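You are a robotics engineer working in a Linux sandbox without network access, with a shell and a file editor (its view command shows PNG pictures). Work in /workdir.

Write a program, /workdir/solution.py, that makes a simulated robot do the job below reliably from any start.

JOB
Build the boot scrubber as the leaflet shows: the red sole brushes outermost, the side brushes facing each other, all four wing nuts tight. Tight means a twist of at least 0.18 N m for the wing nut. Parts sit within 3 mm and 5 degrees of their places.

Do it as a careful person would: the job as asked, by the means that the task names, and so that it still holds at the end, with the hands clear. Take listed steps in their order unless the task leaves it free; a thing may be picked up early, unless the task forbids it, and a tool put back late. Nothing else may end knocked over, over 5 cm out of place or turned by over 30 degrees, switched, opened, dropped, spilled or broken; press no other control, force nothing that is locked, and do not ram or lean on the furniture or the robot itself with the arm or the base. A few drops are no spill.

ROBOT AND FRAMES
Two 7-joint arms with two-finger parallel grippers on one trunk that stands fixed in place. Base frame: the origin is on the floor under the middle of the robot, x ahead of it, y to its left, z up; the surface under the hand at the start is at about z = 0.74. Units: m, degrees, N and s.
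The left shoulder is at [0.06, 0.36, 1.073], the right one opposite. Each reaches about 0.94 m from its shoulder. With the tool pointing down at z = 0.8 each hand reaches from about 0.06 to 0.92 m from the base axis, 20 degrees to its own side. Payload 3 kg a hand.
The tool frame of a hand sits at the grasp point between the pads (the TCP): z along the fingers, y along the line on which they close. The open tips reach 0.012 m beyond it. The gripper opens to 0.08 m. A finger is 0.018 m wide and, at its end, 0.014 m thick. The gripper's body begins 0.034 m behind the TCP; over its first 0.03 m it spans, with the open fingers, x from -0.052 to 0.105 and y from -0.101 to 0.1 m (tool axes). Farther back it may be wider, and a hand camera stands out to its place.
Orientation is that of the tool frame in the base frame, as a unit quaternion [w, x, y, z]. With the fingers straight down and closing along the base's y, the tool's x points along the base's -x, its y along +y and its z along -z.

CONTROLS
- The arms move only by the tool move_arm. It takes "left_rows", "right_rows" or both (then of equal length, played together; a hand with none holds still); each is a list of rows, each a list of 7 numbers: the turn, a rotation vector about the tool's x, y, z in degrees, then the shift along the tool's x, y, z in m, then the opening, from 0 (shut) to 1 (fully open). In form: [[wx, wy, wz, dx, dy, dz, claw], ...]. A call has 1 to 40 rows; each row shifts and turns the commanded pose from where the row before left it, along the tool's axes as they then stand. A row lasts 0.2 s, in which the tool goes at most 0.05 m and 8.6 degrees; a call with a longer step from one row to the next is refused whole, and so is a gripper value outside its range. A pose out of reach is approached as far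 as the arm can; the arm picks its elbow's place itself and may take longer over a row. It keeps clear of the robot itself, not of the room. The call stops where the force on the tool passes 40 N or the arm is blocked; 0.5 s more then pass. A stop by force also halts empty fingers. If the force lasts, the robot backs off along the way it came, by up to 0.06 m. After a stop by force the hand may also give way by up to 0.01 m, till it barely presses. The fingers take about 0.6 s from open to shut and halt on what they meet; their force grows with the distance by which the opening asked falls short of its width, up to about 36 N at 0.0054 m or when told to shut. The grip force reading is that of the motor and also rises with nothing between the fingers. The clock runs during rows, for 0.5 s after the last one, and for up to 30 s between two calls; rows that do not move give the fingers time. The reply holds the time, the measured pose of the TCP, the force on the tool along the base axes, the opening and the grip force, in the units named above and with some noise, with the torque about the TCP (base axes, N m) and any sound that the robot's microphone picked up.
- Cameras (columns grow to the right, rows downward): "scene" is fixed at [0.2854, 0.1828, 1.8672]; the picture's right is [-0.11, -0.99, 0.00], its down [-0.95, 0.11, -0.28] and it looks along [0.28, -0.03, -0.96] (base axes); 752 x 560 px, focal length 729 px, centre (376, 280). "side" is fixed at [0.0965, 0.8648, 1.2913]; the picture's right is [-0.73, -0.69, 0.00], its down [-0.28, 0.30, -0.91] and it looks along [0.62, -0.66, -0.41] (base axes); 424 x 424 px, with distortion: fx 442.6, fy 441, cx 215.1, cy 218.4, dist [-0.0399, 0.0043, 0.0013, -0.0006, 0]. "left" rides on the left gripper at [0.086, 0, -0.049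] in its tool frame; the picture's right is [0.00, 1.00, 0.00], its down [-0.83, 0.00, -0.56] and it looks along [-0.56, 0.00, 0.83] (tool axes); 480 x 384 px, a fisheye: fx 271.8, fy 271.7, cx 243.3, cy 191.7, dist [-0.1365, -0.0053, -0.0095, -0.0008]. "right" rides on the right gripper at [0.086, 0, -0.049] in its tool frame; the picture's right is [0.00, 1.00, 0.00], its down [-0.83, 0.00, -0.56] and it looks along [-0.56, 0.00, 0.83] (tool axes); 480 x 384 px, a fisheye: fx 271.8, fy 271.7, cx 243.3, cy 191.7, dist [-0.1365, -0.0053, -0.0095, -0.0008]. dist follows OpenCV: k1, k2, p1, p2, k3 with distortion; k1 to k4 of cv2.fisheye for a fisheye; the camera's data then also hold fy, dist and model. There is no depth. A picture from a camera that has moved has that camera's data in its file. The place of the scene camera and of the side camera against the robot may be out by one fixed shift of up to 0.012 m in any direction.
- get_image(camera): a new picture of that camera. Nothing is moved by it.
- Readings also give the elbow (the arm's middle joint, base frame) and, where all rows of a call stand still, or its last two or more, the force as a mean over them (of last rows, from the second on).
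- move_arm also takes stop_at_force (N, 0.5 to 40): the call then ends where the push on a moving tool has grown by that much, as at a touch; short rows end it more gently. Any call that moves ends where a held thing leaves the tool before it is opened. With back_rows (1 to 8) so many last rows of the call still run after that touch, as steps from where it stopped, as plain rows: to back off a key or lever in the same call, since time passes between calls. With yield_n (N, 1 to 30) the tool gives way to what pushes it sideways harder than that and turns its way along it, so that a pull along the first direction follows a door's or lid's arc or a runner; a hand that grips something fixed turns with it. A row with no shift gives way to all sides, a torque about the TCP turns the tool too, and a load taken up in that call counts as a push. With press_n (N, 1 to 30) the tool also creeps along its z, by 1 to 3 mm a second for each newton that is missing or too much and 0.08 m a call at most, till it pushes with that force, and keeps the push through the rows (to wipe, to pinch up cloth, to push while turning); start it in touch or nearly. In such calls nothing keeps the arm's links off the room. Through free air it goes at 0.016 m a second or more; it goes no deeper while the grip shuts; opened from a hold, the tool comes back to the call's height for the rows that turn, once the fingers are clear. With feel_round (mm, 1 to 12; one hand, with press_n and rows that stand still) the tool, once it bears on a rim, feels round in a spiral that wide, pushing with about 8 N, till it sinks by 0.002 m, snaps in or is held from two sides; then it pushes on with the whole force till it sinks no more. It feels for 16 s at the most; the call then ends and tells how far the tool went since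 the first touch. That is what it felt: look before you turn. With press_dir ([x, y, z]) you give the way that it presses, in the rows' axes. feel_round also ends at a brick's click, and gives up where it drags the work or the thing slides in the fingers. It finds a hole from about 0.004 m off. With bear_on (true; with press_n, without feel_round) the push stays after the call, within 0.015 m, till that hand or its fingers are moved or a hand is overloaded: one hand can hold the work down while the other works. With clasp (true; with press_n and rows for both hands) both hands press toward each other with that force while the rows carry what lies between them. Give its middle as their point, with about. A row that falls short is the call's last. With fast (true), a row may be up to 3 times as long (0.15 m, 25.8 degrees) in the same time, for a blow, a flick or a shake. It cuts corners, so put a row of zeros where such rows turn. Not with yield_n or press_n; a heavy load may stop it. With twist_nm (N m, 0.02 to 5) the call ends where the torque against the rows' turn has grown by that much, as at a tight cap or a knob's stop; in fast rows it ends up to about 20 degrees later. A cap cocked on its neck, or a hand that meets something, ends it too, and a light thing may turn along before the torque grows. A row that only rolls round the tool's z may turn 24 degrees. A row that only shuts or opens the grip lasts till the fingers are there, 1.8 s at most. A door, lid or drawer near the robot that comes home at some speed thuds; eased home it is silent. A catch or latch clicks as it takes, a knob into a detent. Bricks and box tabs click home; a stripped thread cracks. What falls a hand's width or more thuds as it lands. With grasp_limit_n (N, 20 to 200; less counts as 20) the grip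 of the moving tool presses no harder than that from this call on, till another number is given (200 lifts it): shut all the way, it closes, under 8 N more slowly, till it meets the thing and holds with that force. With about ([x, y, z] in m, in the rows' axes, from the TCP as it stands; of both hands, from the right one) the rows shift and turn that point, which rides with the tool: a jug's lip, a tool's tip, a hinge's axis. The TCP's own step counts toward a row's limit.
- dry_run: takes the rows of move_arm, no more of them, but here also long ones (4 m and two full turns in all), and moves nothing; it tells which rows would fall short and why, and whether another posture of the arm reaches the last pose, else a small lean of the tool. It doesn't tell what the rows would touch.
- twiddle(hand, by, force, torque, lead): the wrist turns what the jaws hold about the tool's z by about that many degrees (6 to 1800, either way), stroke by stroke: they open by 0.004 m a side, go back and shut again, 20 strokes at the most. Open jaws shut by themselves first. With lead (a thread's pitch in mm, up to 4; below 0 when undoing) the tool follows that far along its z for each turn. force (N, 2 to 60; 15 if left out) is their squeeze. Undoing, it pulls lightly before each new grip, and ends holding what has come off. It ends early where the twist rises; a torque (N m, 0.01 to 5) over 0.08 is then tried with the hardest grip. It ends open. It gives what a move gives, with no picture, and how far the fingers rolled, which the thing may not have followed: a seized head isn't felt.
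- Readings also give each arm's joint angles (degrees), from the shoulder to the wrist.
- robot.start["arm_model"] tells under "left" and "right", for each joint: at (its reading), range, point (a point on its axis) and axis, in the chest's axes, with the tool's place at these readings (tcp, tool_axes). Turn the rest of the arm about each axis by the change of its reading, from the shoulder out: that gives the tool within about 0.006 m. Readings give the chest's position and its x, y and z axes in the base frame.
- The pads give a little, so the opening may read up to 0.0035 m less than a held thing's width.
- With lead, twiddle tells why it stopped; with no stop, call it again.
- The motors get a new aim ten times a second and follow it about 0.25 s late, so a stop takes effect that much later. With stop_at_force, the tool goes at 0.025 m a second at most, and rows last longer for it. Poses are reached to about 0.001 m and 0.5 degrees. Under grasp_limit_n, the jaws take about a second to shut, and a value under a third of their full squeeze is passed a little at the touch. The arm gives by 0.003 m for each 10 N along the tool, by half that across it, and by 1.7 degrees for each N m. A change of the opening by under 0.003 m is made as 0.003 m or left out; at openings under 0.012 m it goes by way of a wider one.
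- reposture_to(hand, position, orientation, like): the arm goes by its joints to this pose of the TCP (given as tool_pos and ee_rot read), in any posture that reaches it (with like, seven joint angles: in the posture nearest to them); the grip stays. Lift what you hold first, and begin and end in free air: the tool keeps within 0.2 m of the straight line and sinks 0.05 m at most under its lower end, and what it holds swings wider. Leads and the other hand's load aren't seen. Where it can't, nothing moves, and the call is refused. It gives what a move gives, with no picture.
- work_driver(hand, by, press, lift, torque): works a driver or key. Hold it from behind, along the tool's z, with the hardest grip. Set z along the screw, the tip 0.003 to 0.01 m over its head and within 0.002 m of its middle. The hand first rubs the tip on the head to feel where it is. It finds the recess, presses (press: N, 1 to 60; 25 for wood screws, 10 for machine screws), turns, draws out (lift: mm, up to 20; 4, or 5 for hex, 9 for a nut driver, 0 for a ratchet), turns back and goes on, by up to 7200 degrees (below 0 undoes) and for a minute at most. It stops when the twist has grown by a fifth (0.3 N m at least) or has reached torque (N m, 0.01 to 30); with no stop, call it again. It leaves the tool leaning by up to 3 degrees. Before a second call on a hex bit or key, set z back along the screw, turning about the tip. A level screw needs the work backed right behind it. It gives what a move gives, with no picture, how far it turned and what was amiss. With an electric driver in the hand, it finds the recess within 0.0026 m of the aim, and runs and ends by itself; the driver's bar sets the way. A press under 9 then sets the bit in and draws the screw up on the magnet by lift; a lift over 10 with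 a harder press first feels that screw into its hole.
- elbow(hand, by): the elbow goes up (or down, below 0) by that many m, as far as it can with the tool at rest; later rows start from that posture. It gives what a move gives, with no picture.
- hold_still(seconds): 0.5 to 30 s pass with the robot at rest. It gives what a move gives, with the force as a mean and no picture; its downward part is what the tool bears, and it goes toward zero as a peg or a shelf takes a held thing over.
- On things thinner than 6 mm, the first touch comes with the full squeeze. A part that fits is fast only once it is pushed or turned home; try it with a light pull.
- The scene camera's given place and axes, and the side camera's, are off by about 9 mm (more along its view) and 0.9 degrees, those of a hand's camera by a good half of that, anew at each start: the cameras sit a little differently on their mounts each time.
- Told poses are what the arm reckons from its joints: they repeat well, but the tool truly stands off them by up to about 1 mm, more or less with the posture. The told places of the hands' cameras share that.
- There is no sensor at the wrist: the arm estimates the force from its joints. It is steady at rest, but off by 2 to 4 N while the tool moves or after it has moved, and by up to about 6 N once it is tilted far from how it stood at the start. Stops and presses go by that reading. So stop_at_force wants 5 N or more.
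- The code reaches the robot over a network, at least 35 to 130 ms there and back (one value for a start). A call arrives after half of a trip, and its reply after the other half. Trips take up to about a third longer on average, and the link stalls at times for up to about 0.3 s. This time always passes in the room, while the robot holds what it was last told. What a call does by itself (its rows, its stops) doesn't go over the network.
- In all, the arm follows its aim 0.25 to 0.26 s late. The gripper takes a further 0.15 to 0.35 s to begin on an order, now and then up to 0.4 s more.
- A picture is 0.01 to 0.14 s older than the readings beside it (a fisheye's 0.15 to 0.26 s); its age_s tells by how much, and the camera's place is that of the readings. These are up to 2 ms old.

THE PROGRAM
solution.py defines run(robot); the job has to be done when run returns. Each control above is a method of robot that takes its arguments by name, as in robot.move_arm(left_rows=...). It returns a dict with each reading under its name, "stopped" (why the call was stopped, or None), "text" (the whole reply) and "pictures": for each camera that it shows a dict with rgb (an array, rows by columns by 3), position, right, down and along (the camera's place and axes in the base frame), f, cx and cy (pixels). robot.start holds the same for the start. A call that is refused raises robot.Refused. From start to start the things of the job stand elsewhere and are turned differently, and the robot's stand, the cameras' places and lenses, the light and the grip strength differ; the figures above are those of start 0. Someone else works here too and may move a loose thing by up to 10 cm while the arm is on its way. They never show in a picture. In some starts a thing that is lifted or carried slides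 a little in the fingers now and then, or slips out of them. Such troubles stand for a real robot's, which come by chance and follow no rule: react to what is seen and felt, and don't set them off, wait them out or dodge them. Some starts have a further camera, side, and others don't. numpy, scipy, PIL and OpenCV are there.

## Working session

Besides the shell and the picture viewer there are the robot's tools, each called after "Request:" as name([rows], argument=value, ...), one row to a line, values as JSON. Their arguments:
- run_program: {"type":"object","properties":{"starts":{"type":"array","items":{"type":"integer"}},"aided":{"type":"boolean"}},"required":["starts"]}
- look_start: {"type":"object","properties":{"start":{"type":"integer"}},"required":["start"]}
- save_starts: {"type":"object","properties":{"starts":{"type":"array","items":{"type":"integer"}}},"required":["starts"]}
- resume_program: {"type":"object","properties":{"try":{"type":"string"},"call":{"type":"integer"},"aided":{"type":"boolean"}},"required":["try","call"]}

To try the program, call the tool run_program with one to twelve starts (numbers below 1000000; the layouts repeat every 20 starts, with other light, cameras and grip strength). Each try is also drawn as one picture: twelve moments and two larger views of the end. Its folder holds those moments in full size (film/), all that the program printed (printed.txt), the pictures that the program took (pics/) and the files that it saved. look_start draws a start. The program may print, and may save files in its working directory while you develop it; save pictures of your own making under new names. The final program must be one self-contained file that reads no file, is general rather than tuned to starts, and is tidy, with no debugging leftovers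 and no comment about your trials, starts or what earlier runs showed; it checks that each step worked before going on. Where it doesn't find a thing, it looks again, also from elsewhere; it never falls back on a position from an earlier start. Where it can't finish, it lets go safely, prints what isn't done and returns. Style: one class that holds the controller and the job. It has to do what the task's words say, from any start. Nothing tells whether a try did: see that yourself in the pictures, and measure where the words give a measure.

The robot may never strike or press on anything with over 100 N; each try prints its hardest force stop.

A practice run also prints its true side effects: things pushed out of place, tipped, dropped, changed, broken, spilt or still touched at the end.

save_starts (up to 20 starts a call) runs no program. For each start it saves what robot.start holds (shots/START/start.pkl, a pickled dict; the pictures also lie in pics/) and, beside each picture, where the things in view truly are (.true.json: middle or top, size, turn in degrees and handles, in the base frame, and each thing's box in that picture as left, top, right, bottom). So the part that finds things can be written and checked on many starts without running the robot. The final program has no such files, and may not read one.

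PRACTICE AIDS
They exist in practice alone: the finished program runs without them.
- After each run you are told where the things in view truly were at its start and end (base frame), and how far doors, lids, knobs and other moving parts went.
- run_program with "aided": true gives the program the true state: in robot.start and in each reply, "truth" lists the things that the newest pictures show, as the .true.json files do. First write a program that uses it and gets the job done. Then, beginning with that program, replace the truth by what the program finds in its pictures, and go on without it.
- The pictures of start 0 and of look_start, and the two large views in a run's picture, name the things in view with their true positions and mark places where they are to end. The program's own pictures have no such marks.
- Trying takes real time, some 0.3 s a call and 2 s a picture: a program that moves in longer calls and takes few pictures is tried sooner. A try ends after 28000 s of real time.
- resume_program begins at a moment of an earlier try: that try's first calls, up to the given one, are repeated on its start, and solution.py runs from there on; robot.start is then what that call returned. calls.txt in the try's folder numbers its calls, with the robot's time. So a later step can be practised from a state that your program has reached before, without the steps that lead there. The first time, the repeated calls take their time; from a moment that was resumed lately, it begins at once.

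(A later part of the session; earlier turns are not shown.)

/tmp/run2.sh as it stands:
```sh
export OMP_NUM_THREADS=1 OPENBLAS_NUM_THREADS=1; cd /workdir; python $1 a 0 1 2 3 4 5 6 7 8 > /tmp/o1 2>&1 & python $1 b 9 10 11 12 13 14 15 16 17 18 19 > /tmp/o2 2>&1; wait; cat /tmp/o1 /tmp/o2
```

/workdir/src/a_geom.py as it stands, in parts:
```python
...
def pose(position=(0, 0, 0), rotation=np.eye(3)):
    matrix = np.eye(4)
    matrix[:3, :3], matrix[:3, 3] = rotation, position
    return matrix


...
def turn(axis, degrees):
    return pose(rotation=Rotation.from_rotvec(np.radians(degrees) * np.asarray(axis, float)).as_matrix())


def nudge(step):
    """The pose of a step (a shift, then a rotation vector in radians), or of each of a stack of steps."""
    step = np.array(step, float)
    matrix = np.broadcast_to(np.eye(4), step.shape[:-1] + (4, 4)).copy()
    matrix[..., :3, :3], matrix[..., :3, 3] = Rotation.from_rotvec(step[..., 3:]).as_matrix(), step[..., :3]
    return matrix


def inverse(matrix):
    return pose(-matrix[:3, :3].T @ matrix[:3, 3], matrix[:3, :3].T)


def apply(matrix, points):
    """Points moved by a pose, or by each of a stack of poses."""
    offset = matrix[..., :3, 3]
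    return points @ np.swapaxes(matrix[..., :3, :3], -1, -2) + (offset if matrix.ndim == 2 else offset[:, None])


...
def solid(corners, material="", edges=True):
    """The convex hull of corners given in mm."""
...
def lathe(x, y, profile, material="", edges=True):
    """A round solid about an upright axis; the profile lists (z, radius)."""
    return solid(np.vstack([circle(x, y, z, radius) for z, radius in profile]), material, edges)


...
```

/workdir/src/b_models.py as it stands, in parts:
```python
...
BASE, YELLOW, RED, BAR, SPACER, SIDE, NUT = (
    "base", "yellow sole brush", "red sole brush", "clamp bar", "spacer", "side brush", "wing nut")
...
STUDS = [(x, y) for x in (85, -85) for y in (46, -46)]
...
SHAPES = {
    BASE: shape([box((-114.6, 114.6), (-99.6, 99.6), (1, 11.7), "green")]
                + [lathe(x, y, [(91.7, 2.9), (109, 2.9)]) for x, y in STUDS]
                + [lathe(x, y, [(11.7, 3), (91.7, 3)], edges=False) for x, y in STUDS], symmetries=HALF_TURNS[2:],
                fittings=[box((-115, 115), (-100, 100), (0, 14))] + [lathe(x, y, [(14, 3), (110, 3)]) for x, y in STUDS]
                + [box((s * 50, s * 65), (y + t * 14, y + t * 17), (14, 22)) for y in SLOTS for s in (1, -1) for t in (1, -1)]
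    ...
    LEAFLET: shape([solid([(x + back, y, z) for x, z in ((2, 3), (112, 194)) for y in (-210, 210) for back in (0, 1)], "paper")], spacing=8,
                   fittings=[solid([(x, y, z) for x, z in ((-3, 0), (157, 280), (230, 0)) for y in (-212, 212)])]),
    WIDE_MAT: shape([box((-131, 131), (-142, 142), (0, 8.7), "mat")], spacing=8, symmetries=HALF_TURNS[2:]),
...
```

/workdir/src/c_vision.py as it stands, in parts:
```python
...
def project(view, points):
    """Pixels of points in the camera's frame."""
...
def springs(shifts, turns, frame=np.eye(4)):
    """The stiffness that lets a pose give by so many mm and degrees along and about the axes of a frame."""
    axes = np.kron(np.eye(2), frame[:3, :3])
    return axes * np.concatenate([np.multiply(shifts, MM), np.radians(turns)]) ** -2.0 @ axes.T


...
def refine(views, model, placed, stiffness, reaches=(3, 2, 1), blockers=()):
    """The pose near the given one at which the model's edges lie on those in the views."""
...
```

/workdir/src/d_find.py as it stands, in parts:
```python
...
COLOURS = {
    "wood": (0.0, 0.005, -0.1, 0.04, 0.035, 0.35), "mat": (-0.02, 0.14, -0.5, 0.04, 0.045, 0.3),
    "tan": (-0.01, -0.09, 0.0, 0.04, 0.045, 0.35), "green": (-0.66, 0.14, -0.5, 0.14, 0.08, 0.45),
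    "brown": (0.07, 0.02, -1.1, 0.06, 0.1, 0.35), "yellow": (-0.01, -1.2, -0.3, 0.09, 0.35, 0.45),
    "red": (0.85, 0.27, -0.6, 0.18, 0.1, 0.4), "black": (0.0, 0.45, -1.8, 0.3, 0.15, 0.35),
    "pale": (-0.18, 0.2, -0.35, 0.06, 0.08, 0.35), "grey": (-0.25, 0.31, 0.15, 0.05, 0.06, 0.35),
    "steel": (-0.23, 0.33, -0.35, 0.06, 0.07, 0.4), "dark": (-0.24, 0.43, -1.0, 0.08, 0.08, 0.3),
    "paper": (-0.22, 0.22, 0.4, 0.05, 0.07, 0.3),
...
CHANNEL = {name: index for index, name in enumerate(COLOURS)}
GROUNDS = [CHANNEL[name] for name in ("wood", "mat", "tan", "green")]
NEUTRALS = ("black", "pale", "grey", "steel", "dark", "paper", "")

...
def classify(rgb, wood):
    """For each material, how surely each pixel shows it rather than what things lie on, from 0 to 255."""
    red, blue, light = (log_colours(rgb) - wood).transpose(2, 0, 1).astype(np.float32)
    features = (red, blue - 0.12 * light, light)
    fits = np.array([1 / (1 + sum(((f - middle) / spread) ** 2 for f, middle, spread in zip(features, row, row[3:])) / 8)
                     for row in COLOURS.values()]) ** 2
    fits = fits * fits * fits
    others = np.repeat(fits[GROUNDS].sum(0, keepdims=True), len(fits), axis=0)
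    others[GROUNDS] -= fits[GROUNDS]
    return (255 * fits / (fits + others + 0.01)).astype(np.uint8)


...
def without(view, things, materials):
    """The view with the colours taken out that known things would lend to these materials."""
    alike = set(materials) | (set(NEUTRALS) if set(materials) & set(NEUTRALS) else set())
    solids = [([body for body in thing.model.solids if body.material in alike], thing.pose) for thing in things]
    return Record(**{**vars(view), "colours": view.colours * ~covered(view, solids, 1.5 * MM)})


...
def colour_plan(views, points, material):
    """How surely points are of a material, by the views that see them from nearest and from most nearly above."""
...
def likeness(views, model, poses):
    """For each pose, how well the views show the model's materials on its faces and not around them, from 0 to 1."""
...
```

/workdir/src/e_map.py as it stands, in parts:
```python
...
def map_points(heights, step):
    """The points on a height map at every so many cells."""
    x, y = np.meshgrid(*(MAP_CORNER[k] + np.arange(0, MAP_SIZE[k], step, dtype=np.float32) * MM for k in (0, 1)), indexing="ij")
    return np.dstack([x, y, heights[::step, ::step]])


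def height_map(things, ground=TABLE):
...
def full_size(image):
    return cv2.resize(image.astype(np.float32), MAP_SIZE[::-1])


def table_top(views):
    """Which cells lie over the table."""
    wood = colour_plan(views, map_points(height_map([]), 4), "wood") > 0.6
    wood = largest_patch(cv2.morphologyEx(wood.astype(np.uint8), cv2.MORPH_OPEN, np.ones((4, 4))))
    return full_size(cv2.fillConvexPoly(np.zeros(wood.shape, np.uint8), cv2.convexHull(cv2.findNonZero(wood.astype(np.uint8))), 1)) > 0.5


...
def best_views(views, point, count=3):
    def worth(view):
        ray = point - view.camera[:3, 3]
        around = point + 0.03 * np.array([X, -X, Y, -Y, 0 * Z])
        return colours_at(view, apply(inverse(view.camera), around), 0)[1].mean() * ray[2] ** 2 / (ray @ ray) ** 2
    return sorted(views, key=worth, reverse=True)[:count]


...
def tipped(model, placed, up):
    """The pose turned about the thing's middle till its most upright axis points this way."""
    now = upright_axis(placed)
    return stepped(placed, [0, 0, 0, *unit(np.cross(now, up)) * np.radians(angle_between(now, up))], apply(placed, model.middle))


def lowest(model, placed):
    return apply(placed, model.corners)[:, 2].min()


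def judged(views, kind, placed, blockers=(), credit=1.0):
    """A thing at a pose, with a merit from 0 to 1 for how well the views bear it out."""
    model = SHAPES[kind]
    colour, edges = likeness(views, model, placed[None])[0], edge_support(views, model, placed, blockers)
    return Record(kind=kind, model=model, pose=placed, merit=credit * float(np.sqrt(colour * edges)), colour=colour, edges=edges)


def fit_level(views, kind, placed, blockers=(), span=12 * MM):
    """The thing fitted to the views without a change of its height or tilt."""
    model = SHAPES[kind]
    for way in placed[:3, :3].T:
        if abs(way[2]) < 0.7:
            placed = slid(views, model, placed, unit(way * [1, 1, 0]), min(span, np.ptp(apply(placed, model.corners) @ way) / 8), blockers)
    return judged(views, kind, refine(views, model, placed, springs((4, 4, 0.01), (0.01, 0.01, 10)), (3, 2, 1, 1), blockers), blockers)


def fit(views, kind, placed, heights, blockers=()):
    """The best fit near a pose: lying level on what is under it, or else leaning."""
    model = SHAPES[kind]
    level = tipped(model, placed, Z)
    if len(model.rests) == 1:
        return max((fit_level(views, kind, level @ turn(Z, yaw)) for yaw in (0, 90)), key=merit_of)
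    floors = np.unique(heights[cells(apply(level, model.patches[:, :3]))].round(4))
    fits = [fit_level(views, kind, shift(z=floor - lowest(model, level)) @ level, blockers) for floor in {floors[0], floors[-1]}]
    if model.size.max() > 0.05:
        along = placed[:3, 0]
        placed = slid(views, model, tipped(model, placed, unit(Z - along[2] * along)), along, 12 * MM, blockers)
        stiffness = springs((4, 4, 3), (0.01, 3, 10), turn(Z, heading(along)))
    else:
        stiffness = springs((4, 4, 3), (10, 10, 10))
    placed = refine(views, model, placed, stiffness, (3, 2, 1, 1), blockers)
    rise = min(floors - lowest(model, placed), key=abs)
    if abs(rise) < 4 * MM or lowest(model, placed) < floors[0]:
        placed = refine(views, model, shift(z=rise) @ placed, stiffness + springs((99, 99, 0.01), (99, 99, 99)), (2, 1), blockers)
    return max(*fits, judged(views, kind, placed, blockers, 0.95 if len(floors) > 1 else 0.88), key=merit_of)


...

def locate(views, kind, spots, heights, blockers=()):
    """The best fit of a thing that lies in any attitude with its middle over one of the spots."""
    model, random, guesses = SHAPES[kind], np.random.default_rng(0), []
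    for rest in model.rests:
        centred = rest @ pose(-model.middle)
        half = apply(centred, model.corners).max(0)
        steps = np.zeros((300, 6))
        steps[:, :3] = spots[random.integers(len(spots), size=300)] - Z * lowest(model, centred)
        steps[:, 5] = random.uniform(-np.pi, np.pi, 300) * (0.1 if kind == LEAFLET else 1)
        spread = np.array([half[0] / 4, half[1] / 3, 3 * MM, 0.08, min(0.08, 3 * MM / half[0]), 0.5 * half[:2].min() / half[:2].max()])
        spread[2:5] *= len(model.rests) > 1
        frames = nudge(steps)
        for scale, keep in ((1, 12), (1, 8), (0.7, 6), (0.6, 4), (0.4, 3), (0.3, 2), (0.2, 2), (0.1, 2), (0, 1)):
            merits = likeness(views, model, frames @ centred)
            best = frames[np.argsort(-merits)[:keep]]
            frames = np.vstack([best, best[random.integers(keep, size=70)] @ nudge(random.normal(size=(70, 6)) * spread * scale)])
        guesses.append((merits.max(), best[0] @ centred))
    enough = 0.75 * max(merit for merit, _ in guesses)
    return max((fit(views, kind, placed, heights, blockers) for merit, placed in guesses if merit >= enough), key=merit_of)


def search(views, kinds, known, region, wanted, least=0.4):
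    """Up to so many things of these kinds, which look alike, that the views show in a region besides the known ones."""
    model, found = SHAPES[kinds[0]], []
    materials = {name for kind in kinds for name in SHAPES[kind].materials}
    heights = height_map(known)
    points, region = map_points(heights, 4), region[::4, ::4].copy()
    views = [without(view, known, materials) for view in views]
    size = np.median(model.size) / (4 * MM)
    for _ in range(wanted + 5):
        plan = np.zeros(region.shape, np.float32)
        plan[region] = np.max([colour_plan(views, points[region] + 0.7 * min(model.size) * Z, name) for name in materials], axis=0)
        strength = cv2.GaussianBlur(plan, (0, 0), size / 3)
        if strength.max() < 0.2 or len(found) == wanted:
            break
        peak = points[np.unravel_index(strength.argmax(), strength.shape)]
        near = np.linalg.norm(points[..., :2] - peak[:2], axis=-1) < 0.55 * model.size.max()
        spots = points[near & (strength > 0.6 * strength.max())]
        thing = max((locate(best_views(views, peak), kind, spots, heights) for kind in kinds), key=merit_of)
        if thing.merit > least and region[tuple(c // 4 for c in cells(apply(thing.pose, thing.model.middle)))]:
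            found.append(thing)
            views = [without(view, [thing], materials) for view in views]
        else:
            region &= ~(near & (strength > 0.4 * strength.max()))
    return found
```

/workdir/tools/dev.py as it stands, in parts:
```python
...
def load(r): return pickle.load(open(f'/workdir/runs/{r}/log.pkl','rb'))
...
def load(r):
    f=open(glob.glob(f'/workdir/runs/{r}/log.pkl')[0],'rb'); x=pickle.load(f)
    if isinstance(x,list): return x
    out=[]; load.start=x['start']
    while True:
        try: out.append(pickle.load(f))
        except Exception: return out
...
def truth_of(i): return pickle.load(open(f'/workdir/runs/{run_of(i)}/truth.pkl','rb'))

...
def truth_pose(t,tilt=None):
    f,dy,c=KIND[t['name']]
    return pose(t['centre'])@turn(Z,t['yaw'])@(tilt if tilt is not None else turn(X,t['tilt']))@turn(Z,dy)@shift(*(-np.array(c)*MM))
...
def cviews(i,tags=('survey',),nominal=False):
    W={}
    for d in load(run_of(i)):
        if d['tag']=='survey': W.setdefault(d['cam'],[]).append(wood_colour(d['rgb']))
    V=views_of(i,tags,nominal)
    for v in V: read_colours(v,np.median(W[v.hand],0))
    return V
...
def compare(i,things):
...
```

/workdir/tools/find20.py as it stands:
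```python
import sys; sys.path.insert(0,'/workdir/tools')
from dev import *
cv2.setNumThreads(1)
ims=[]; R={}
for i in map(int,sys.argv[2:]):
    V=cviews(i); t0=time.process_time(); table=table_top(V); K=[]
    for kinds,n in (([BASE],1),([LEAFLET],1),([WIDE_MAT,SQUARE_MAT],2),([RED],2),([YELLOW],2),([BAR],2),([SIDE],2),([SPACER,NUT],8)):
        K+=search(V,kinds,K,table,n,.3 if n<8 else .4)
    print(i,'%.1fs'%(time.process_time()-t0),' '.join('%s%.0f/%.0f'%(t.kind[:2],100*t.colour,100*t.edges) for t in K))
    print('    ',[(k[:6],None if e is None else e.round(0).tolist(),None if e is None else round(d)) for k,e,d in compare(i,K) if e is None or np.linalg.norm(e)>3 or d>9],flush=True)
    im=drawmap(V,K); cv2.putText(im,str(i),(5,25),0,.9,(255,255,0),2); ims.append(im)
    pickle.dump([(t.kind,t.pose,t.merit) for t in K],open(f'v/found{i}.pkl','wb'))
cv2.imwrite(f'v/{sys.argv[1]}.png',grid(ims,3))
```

View /workdir/v/c.png

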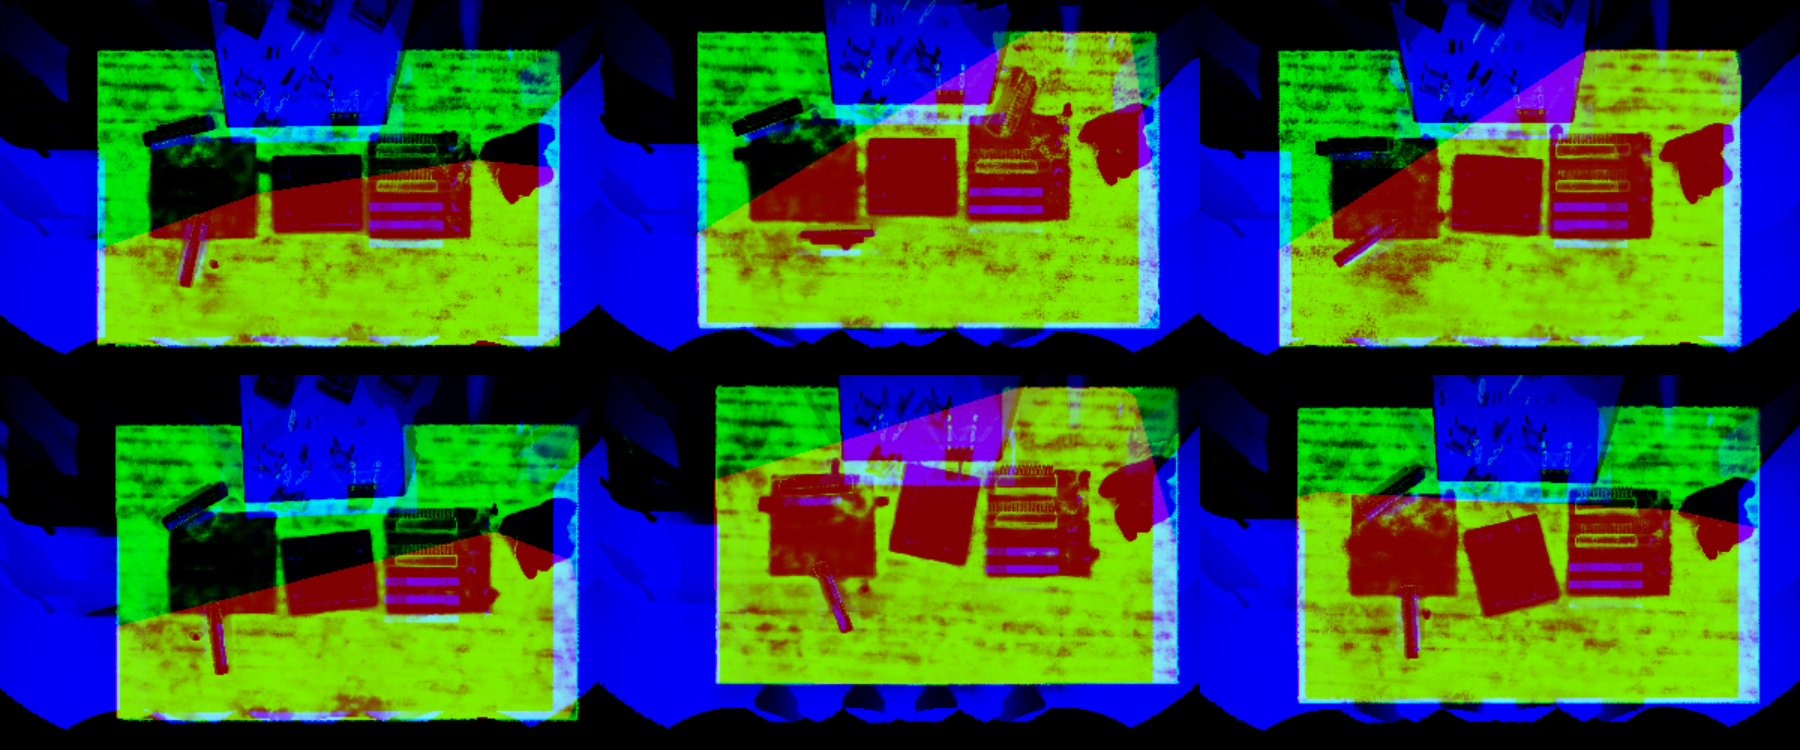

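```bash
cd /workdir; python - <<'E'
e=open('src/e_map.py').read()
e=e.replace('''    wood = colour_plan(views, map_points(height_map([]), 4), "wood") > 0.6
''','''    wood = sum(colour_plan(views, map_points(height_map([]), 4), name) for name in GROUNDS) > 0.7
''')
e=e.replace('level @ turn(Z, yaw)) for yaw in (0, 90))','level @ turn(Z, yaw), span=30 * MM) for yaw in (0, 90))')
i=e.index('def locate'); j=e.index('def search')
e=e[:i]+'''def locate(views, kinds, spots, heights, blockers=()):
    """The best fit of a thing of one of these kinds that lies in any attitude with its middle over one of the spots.

    For each attitude and half of the compass, a swarm of poses closes in on the colours; weak swarms drop out.
    """
    random, swarms = np.random.default_rng(0), []
    for kind in kinds:
        model = SHAPES[kind]
        for rest, yaw in product(model.rests, (0, np.pi)):
            centred = rest @ pose(-model.middle)
            half = apply(centred, model.corners).max(0)
            steps = np.zeros((150, 6))
            steps[:, :3] = spots[random.integers(len(spots), size=150)] - Z * lowest(model, centred)
            steps[:, 5] = yaw + random.uniform(-np.pi / 2, np.pi / 2, 150)
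            spread = np.array([half[0] / 4, half[1] / 3, 3 * MM, 0.08, min(0.08, 3 * MM / half[0]), 0.5 * half[:2].min() / half[:2].max()])
            spread[2:5] *= len(model.rests) > 1
            swarms.append(Record(kind=kind, frames=nudge(steps), centred=centred, spread=spread))
    for scale, keep, share in ((1, 8, 0.2), (1, 6, 0.4), (0.7, 5, 0.5), (0.6, 4, 0.6), (0.4, 3, 0.65), (0.3, 2, 0.7), (0.2, 2, 0.75), (0, 1, 0.8)):
        for swarm in swarms:
            merits = likeness(views, SHAPES[swarm.kind], swarm.frames @ swarm.centred)
            best = swarm.frames[np.argsort(-merits)[:keep]]
            tries = best[random.integers(keep, size=60)] @ nudge(random.normal(size=(60, 6)) * swarm.spread * scale)
            swarm.frames, swarm.merit = np.vstack([best, tries]), merits.max()
        swarms = [swarm for swarm in swarms if swarm.merit >= share * max(map(merit_of, swarms))]
    swarms = sorted(swarms, key=merit_of)[-4:]
    return max((fit(views, swarm.kind, swarm.frames[0] @ swarm.centred, heights, blockers) for swarm in swarms), key=merit_of)


'''+e[j:].replace('thing = max((locate(best_views(views, peak), kind, spots, heights) for kind in kinds), key=merit_of)','thing = locate(best_views(views, peak), kinds, spots, heights)')
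open('src/e_map.py','w').write(e)
d=open('src/d_find.py').read()
d=d.replace('GROUNDS = [CHANNEL[name] for name in ("wood", "mat", "tan", "green")]','GROUNDS = ("wood", "mat", "tan", "green")')
d=d.replace('''    others = np.repeat(fits[GROUNDS].sum(0, keepdims=True), len(fits), axis=0)
    others[GROUNDS] -= fits[GROUNDS]
''','''    ground = sum(fits[CHANNEL[name]] for name in GROUNDS)
    totals = np.array([ground if name in GROUNDS else ground + fits[CHANNEL[name]] for name in COLOURS])
''').replace('fits / (fits + others + 0.01)','fits / (totals + 0.01)')
open('src/d_find.py','w').write(d)
E
bash /tmp/run2.sh tools/find20.py
```

```text
0 12.8s ba92/70 le68/34 sq55/50 sq45/59 re74/62 re69/57 ye61/73 ye65/58 cl90/84 cl86/75 si54/85 si53/86 wi72/54 wi59/58 wi70/59 sp55/66 sp63/65 sp65/73 sp68/69 wi47/57
     []
1 15.2s ba91/68 le70/62 sq45/43 sq41/51 re70/50 re71/46 ye66/60 ye62/51 cl85/75 cl80/72 si52/79 si47/74 sp68/60 sp57/60 wi64/55 wi61/55 wi49/50 wi58/49
     [('spacer', [90.0, -9.0, 9.0], 0), ('spacer', [-91.0, -126.0, -0.0], 0)]
2 12.5s ba91/67 le54/28 wi44/45 sq40/48 re73/62 re74/65 ye69/53 ye67/62 cl86/71 cl85/70 si59/76 si58/82 sp65/57 sp70/67 sp70/69 wi59/49 sp69/68 wi63/55 wi61/52 wi56/49
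     []
3 13.9s ba92/70 le73/59 sq50/51 sq46/54 re67/64 re73/59 ye61/67 ye68/60 cl88/71 cl86/80 si53/81 si53/79 wi71/57 sp64/72 sp67/75 sp67/59 sp64/69 wi69/59 wi64/59
     []
4 12.6s ba91/73 le59/65 sq52/59 sq43/48 re73/66 re70/68 ye65/59 ye56/59 cl84/72 cl86/69 si59/70 si51/79 sp70/72 wi70/51 sp63/69 sp69/73 wi60/57 wi62/55 wi59/60 sp46/69
     []
5 11.8s ba91/67 le67/57 sq55/44 sq34/47 re73/61 re71/63 ye67/52 ye66/60 cl86/73 cl88/75 si55/84 si52/82 wi78/57 sp65/57 sp63/65 wi72/63 sp68/65 wi65/56 wi72/60 sp46/70
     [('yellow', [-3.0, 1.0, 3.0], 11)]
6 13.5s ba92/68 le56/61 sq47/47 sq44/58 re70/58 re76/64 ye64/66 ye66/61 cl86/75 cl87/71 si56/83 si53/84 wi68/58 sp66/63 wi59/51 sp64/59 wi53/49 sp62/74 sp49/60 wi47/56
     []
7 13.1s ba91/68 le45/32 wi45/50 sq43/49 re70/66 re73/65 ye67/62 ye67/65 cl87/68 cl84/75 si55/82 si49/79 wi66/67 wi70/54 wi67/64 sp66/73 sp68/72 wi61/57 sp70/74 sp48/71
     []
8 13.2s ba91/69 le67/44 sq60/45 sq51/56 re72/57 re71/49 ye69/63 ye68/74 cl86/77 cl88/75 si58/70 si55/80 sp75/64 wi74/60 sp62/64 sp62/63 wi56/41 wi58/57 wi42/54
     [('spacer', [137.0, 17.0, 9.0], 0)]
9 12.2s ba91/68 le76/74 sq39/46 wi41/48 re74/59 re65/56 ye63/62 ye68/69 cl85/56 cl84/61 si55/78 si52/74 wi61/45 sp60/65 sp66/56 sp61/65 wi55/48
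     [('spacer', [164.0, -227.0, 9.0], 0), ('wing n', [-59.0, 6.0, -2.0], 90)]
10 12.5s ba92/65 le67/40 wi43/51 sq46/51 re71/53 re73/56 ye67/58 ye68/61 cl85/79 cl87/77 si58/83 si55/84 wi66/56 sp64/70 sp68/67 wi59/54 wi68/58 wi45/54 sp44/58 sp41/68
     []
11 12.6s ba92/67 le70/57 sq49/50 sq44/49 re75/66 re73/65 ye61/64 ye66/58 cl87/74 cl86/68 si51/81 si51/80 wi71/57 sp65/73 sp67/74 wi60/59 sp71/68 wi56/57 wi59/59 sp46/71
     []
12 12.5s ba90/70 le64/33 sq48/46 sq42/43 re74/69 re71/63 ye69/59 ye69/66 cl87/69 cl84/61 si59/75 si58/84 wi71/51 sp71/69 wi64/52 wi65/58 wi59/51 sp68/68 sp61/66 sp47/71
     []
13 13.6s ba91/69 le56/29 sq47/48 sq41/45 re74/64 re72/62 ye66/58 ye68/58 cl87/73 cl86/70 si56/79 si53/82 sp71/69 wi62/55 sp62/69 sp56/65 wi59/53 sp57/64 wi57/52
     [('wing n', [-29.0, -234.0, 9.0], 0)]
14 13.0s ba88/59 le66/44 sq50/49 re74/66 re68/68 ye67/70 ye66/60 cl85/69 cl78/73 si56/80 si57/72 wi62/49 sp71/54 wi61/53 sp71/72 wi53/57 sp63/73 sp67/72 wi57/46
     [('yellow', [3.0, 1.0, -2.0], 7)]
15 10.9s ba91/72 le69/66 sq49/57 sq39/53 re74/72 re69/63 ye64/64 ye69/58 cl85/71 cl87/68 si59/80 si54/80 wi65/64 sp73/61 wi68/55 sp68/72 sp56/59 wi65/67 wi69/63 sp65/65
     [('yellow', [0.0, -1.0, 4.0], 4)]
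16 13.6s ba92/68 le59/58 wi55/45 sq37/46 re71/55 re72/55 ye65/60 ye64/58 cl86/77 cl86/74 si58/82 si55/78 sp74/63 sp65/61 sp70/66 wi76/65 wi51/53 wi49/44
     [('yellow', [-2.0, -0.0, 2.0], 4), ('spacer', [197.0, -176.0, 9.0], 0)]
17 13.6s ba92/73 le67/47 sq49/32 sq44/50 re72/59 re72/58 ye68/51 ye67/62 cl86/71 cl85/62 si58/81 si53/75 wi77/61 sp73/67 sp72/68 wi73/56 wi72/57 sp55/64 wi57/51 sp54/65
     []
18 11.7s ba92/70 le61/35 sq49/44 sq47/56 re71/58 re70/60 ye66/64 ye67/62 cl88/71 cl87/79 si54/81 si40/83 sp61/66 sp69/64 wi77/60 wi67/60 wi63/55 sp69/71 sp43/62 wi57/57
     [('side b', [-29.0, 0.0, -0.0], 0)]
19 12.8s ba90/61 le59/37 sq57/52 sq38/51 re72/50 re72/52 ye63/59 ye66/54 cl86/78 cl87/76 si53/77 si47/82 wi72/56 sp64/57 sp63/64 sp68/63 sp65/64 wi59/56 wi67/56
     []
```

```bash
cd /workdir; cat > /tmp/b.py <<'E'
import sys; sys.path.insert(0,'/workdir/tools')
from dev import *
ims=[]
for i in (1,8,9,13,16,18):
    V=cviews(i); K=[Record(kind=k,model=SHAPES[k],pose=T,merit=m) for k,T,m in pickle.load(open(f'v/found{i}.pkl','rb'))]
    for t,(k,e,d) in zip(truth_of(i),compare(i,K)):
        if np.linalg.norm(e)>20:
            c=np.array(t['centre']); row=[]
            W=[without(v,[x for x in K if x.kind not in (SIDE,)],SHAPES[k].materials) for v in best_views(V,c)]
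            x=judged(W,k,truth_pose(t)); print(i,k,t['tilt'],x.colour,x.edges)
            for v in W:
                p=tuple(float(a) for a in project(v,apply(inverse(v.camera),c))); n=50 if k!=SIDE else 200
                row+=[cv2.resize(cv2.getRectSubPix(a,(n,n),p),(200,200),interpolation=cv2.INTER_CUBIC) for a in (v.rgb[:,:,::-1].copy(),np.dstack([v.colours[CHANNEL[m]] for m in (('dark','steel','grey') if k!=SIDE else ('tan','brown','mat'))]))]
            ims.append(np.hstack(row))
cv2.imwrite('v/c.png',np.vstack(ims))
E
python /tmp/b.py
```

```text
1 spacer 0 0.50024045 0.6145304429599107
1 spacer 90 0.4154392 0.542464919219593
8 spacer 0 0.2264014 0.4986068333905176
9 spacer 0 0.41373768 0.6806094707763851
9 wing nut 0 0.5251988 0.4120297677012095
13 wing nut 90 0.45602885 0.43557081201517467
16 spacer 0 0.4175513 0.5693570115178034
18 side brush 0 0.52342874 0.6726531605941198
```

View /workdir/v/c.png

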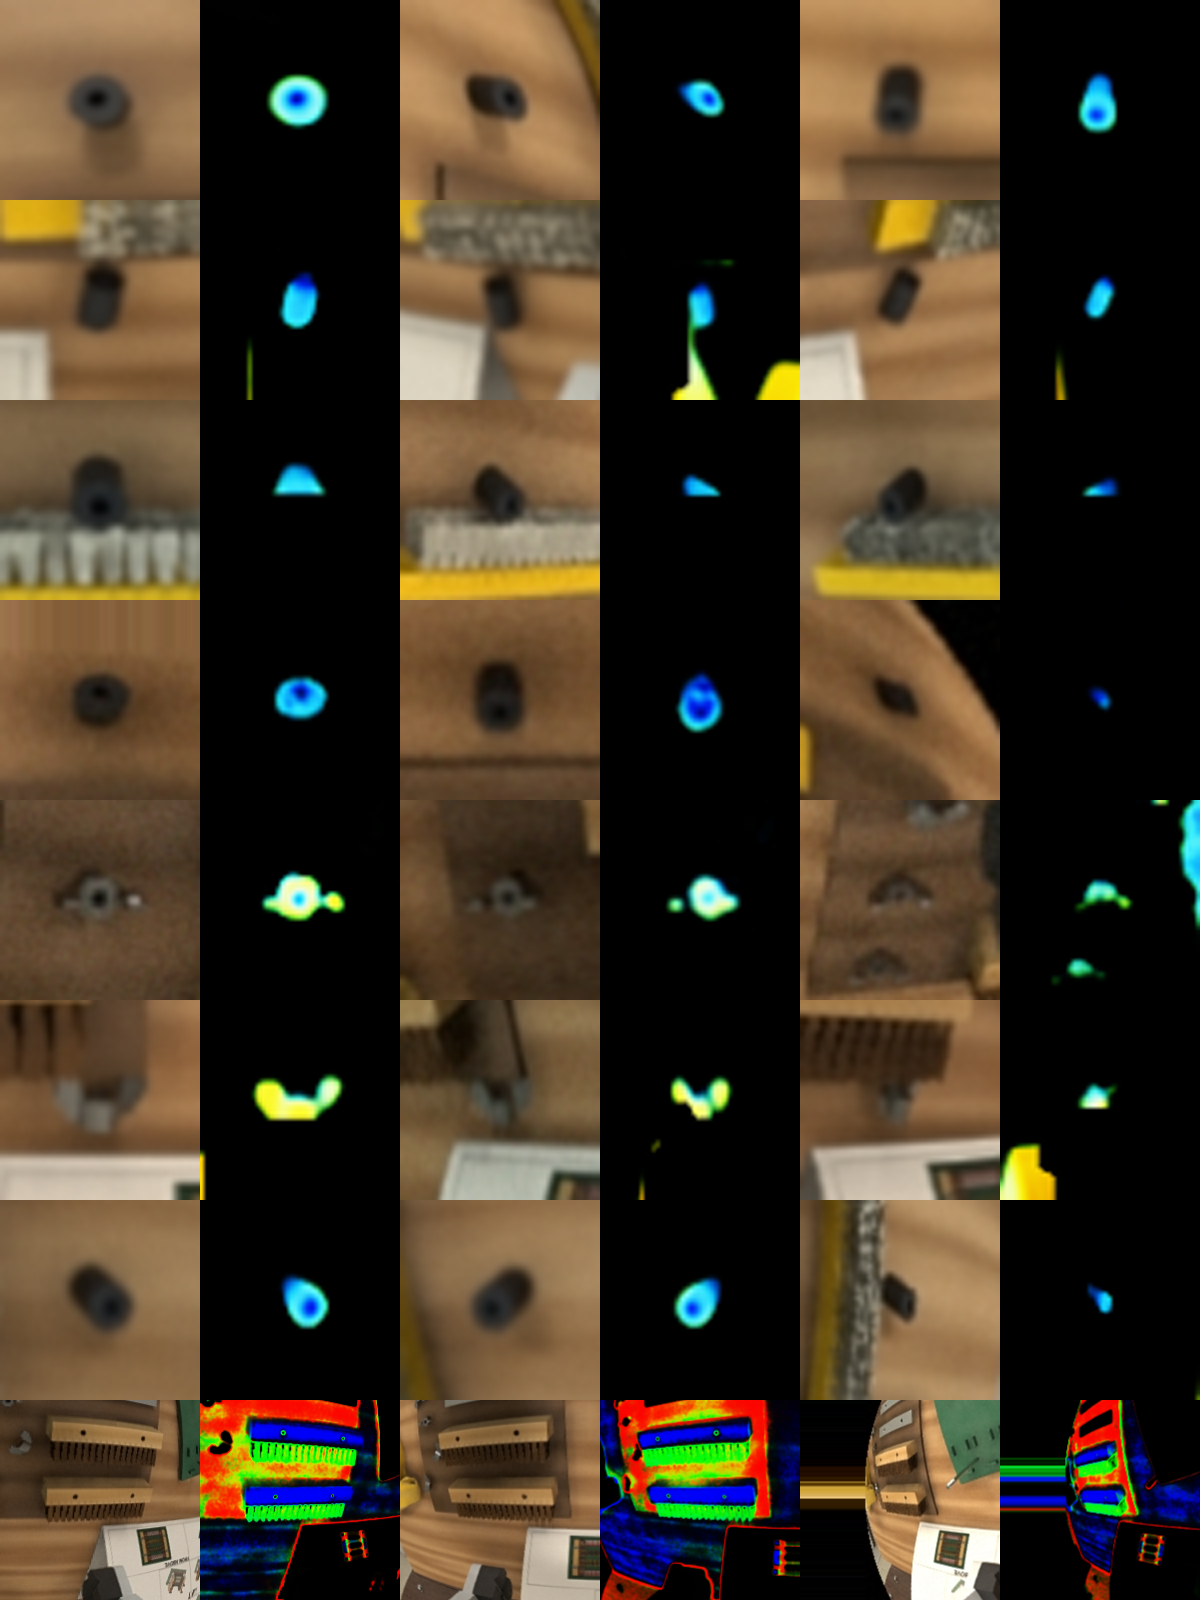

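```bash
cd /workdir; python - <<'E'
d=open('src/d_find.py').read()
d=d.replace('"dark": (-0.24, 0.43, -1.0, 0.08, 0.08, 0.3)','"dark": (-0.21, 0.42, -1.1, 0.1, 0.1, 0.33)')
d=d.replace('''    solids = [([body for body in thing.model.solids if body.material in alike], thing.pose) for thing in things]
''','''    solids = [([body for body in thing.model.obstacles if body.material in alike], thing.pose) for thing in things]
''').replace('"dark", "paper", "")','"dark", "paper", "shade")')
open('src/d_find.py','w').write(d)
b=open('src/b_models.py').read()
b=b.replace('''fittings=[solid([(x, y, z) for x, z in ((-3, 0), (157, 280), (230, 0)) for y in (-212, 212)])]),''','''fittings=[solid([(x, y, z) for x, z in ((-2, 0), (-2, 5), (157, 280), (300, 0)) for y in (-214, 214)], "shade")]),''')
b=b.replace('[lathe(x, y, [(14, 3), (110, 3)]) for x, y in STUDS]','[lathe(x, y, [(14, 3), (110, 3)], "shade") for x, y in STUDS]')
open('src/b_models.py','w').write(b)
e=open('src/e_map.py').read()
e=e.replace('''    model = SHAPES[kind]
    level = tipped(model, placed, Z)
''','''    model = SHAPES[kind]
    if kind == SIDE:
        either = np.array([placed, placed @ turn(Z, 180)])
        placed = either[likeness(views, model, either).argmax()]
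    level = tipped(model, placed, Z)
''').replace('range(wanted + 5)','range(wanted + 8)').replace('strength.max() < 0.2','strength.max() < 0.15')
open('src/e_map.py','w').write(e)
E
sed -i 's/^    print(i,.%.1fs.*$/    print(i,"%.1fs"%(time.process_time()-t0),len(K)," ".join("%s%.0f\/%.0f"%(t.kind[:2],100*t.colour,100*t.edges) for t in K if t.merit<.47),end="")/' tools/find20.py
bash /tmp/run2.sh tools/find20.py
```

```text
0 15.4s 19 sq43/49     [('wing n', [43.0, -2.0, -2.0], 90)]
1 16.6s 19 sq45/43 sq41/51     [('spacer', [90.0, -9.0, 9.0], 0)]
2 15.4s 20 le54/28 sq43/48 sq39/45     []
3 15.1s 19 wi41/53     []
4 14.9s 19 sq43/50     [('wing n', [-66.0, -0.0, 0.0], 0)]
5 14.7s 20 sq34/47     [('yellow', [-3.0, 1.0, 3.0], 11)]
6 16.8s 19 sq47/47 sq39/48     [('wing n', [-1.0, 2.0, -2.0], 0)]
7 16.0s 20 le45/32     []
8 16.6s 19 wi57/41     [('spacer', [137.0, 17.0, 9.0], 0)]
9 15.1s 17 sq39/46 sq40/50     [('spacer', [164.0, -227.0, 9.0], 0), ('wing n', [-59.0, 6.0, -2.0], 90)]
10 15.8s 19 wi38/48     [('spacer', [164.0, -163.0, 9.0], 0)]
11 15.5s 19 wi48/46 sq43/49     [('spacer', [218.0, -49.0, 9.0], 0)]
12 14.7s 20 wi41/43     []
13 15.0s 19 le56/29 sq48/40 sq41/45     [('wing n', [-29.0, -234.0, 9.0], 0)]
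14 13.3s 19 wi57/46     [('yellow', [3.0, 1.0, -2.0], 7), ('wing n', [-0.0, -1.0, -1.0], 11)]
15 14.1s 20 sq39/53     [('yellow', [0.0, -1.0, 4.0], 4)]
16 15.6s 19 sq37/46 wi49/44     [('yellow', [-2.0, -0.0, 2.0], 4)]
17 13.3s 20 wi47/26     []
18 14.5s 20 le61/35     [('side b', [-29.0, 0.0, -0.0], 0)]
19 16.3s 19 le59/37 sq38/51     []
```

View /workdir/v/b.png

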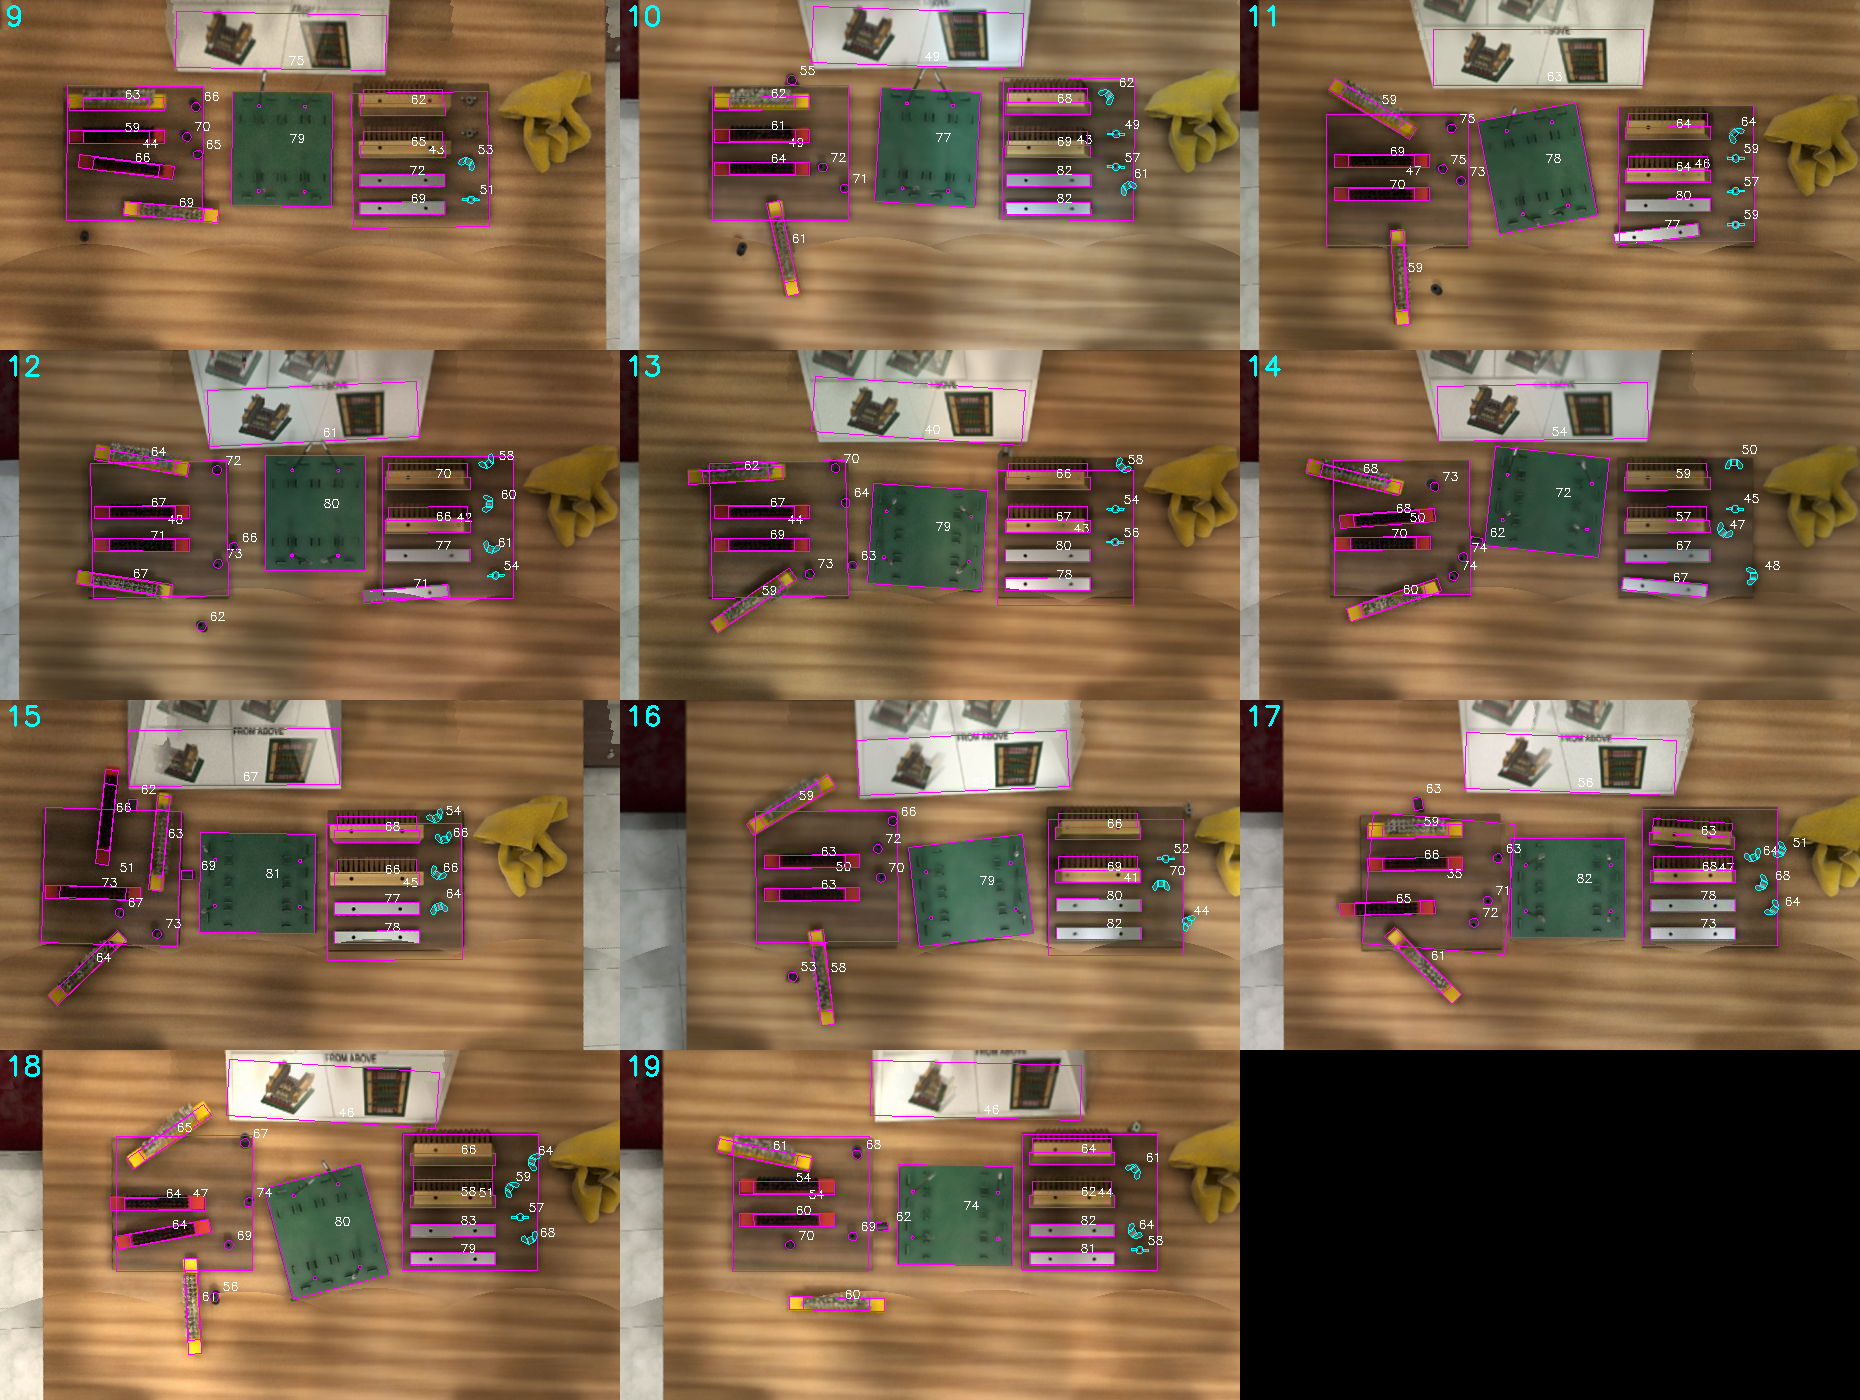

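```bash
cd /workdir; cat > /tmp/b.py <<'E'
import sys; sys.path.insert(0,'/workdir/tools')
import dev
from dev import *
old=dev.locate
def loc(views,kinds,spots,*a):
    t=old(views,kinds,spots,*a); print('   ',spots.mean(0).round(3).tolist(),len(spots),t.kind,'%.2f %.2f'%(t.colour,t.edges)); return t
dev.locate=loc
for i in (9,10,19):
    V=cviews(i); K=[Record(kind=k,model=SHAPES[k],pose=T,merit=m) for k,T,m in pickle.load(open(f'v/found{i}.pkl','rb')) if k not in (NUT,SPACER)]
    print(i); search(V,[SPACER,NUT],K,table_top(V),8)
E
python /tmp/b.py | cut -c1-100 | sed 's/0000[0-9]*//g; s/9999[0-9]*//g'
```

```text
9
    [1.062, -0.412, 0.74] 28 wing nut 0.33 0.27
    [1.062, -0.384, 0.74] 28 wing nut 0.36 0.25
    [1.062, -0.208, 0.74] 28 wing nut 0.38 0.24
    [0.727, 0.247, 0.749] 17 spacer 0.74 0.65
    [0.693, 0.224, 0.749] 19 spacer 0.74 0.57
    [1.065, -0.328, 0.74] 27 spacer 0.36 0.20
    [1.065, -0.492, 0.74] 27 spacer 0.29 0.26
    [0.787, 0.23, 0.749] 17 spacer 0.69 0.64
    [1.065, -0.544, 0.74] 27 spacer 0.22 0.22
    [0.674, -0.312, 0.749] 24 wing nut 0.62 0.45
    [1.062, -0.451, 0.74] 28 spacer 0.29 0.16
    [1.065, -0.517, 0.74] 26 spacer 0.27 0.20
    [0.601, -0.31, 0.749] 18 wing nut 0.55 0.48
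    [1.062, -0.568, 0.74] 23 spacer 0.30 0.19
    [0.43, 0.635, 0.74] 17 wing nut 0.38 0.19
    [0.726, 0.635, 0.74] 17 wing nut 0.31 0.22
10
    [1.065, -0.444, 0.74] 29 wing nut 0.41 0.20
    [1.07, -0.412, 0.74] 28 wing nut 0.31 0.27
    [0.625, -0.393, 0.749] 22 wing nut 0.67 0.56
    [0.666, 0.216, 0.749] 19 spacer 0.75 0.70
    [1.07, -0.372, 0.74] 27 spacer 0.46 0.21
    [0.624, 0.172, 0.749] 17 spacer 0.76 0.67
    [0.809, -0.351, 0.749] 23 wing nut 0.67 0.58
    [1.07, -0.551, 0.74] 27 spacer 0.33 0.18
    [0.667, -0.370, 0.749] 18 wing nut 0.59 0.54
    [1.07, -0.523, 0.74] 27 spacer 0.35 0.17
    [1.07, -0.467, 0.74] 27 wing nut 0.37 0.21
    [0.83, 0.277, 0.74] 18 spacer 0.52 0.59
    [1.07, -0.57, 0.74] 27 spacer 0.23 0.19
    [1.07, -0.495, 0.74] 27 spacer 0.27 0.16
    [1.07, -0.391, 0.74] 21 wing nut 0.33 0.25
    [0.731, -0.372, 0.749] 16 wing nut 0.45 0.54
19
    [1.065, -0.456, 0.74] 28 wing nut 0.29 0.19
    [0.634, -0.407, 0.749] 22 wing nut 0.72 0.56
    [0.611, 0.28, 0.749] 19 spacer 0.77 0.64
    [1.065, -0.430, 0.74] 25 spacer 0.38 0.19
    [0.628, 0.155, 0.749] 18 spacer 0.74 0.65
    [0.792, 0.145, 0.749] 19 spacer 0.71 0.64
    [0.648, 0.097, 0.74] 18 spacer 0.68 0.57
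    [0.760, -0.407, 0.749] 22 wing nut 0.67 0.56
    [1.065, -0.47, 0.74] 27 wing nut 0.29 0.19
    [0.6, -0.418, 0.749] 18 wing nut 0.59 0.56
    [1.065, -0.527, 0.74] 26 spacer 0.30 0.17
    [1.065, -0.555, 0.74] 27 spacer 0.29 0.18
    [0.79, -0.691, 0.74] 17 wing nut 0.38 0.20
    [1.065, -0.592, 0.74] 27 spacer 0.30 0.18
    [0.861, -0.691, 0.74] 17 wing nut 0.37 0.10
    [1.065, -0.62, 0.74] 26 spacer 0.24 0.17
```

```bash
cd /workdir; python - <<'E'
e=open('src/e_map.py').read()
e=e.replace('''    return full_size(cv2.fillConvexPoly(np.zeros(wood.shape, np.uint8), cv2.convexHull(cv2.findNonZero(wood.astype(np.uint8))), 1)) > 0.5
''','''    top = cv2.fillConvexPoly(np.zeros(wood.shape, np.uint8), cv2.convexHull(cv2.findNonZero(wood.astype(np.uint8))), 1)
    return full_size(cv2.erode(top, np.ones((17, 17)))) > 0.5
''').replace('"""Which cells lie over the table."""','"""Which cells lie over the table, away from its rim."""')
e=e.replace('''    return judged(views, kind, refine(views, model, placed, springs((4, 4, 0.01), (0.01, 0.01, 10)), (3, 2, 1, 1), blockers), blockers)
''','''    reaches = (8, 5, 3, 2, 1) if len(model.rests) == 1 else (3, 2, 1, 1)
    return judged(views, kind, refine(views, model, placed, springs((6, 6, 0.01), (0.01, 0.01, 10)), reaches, blockers), blockers)
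''')
e=e.replace('level @ turn(Z, yaw), span=30 * MM) for yaw in (0, 90))','level @ turn(Z, yaw), blockers, span) for yaw, span in ((0, 0), (0, 0.015), (90, 0.025)))')
e=e.replace('locate(best_views(views, peak), kinds','locate(best_views(views, peak, 3 if len(model.rests) > 1 else 5), kinds')
e=e.replace('''        either = np.array([placed, placed @ turn(Z, 180)])
        placed = either[likeness(views, model, either).argmax()]
''','''        either = np.array([placed, placed @ turn(Z, 180)])
        placed = either[likeness(views, model, either).argmax()]
''')
open('src/e_map.py','w').write(e)
E
bash /tmp/run2.sh tools/find20.py
```

```text
0 13.2s 20      []
1 13.1s 20 sq41/50     []
2 12.4s 20 sq39/44     []
3 16.5s 19      []
4 12.5s 20      []
5 13.0s 20      [('yellow', [-3.0, 1.0, 3.0], 11)]
6 12.4s 20 sq43/51     []
7 12.2s 20 sq40/46     []
8 14.2s 20 wi57/41 sp41/46     [('spacer', [137.0, 17.0, 9.0], 0)]
9 17.4s 19 sq42/50 sq39/53 wi48/46     []
10 13.3s 20 sq42/46     []
11 13.0s 20 sq44/46     []
12 13.1s 20 sq42/42     []
13 14.1s 20 sq41/44     []
14 12.8s 20 sq44/36     [('yellow', [3.0, 1.0, -2.0], 7)]
15 12.3s 20 sq43/46     [('yellow', [0.0, -1.0, 4.0], 4)]
16 12.7s 19 sq44/42 wi49/44     [('yellow', [-3.0, 1.0, 2.0], 7)]
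17 13.5s 20 wi43/27     []
18 12.5s 20      [('side b', [-29.0, 0.0, -0.0], 0)]
19 16.5s 19 sq38/55     []
```

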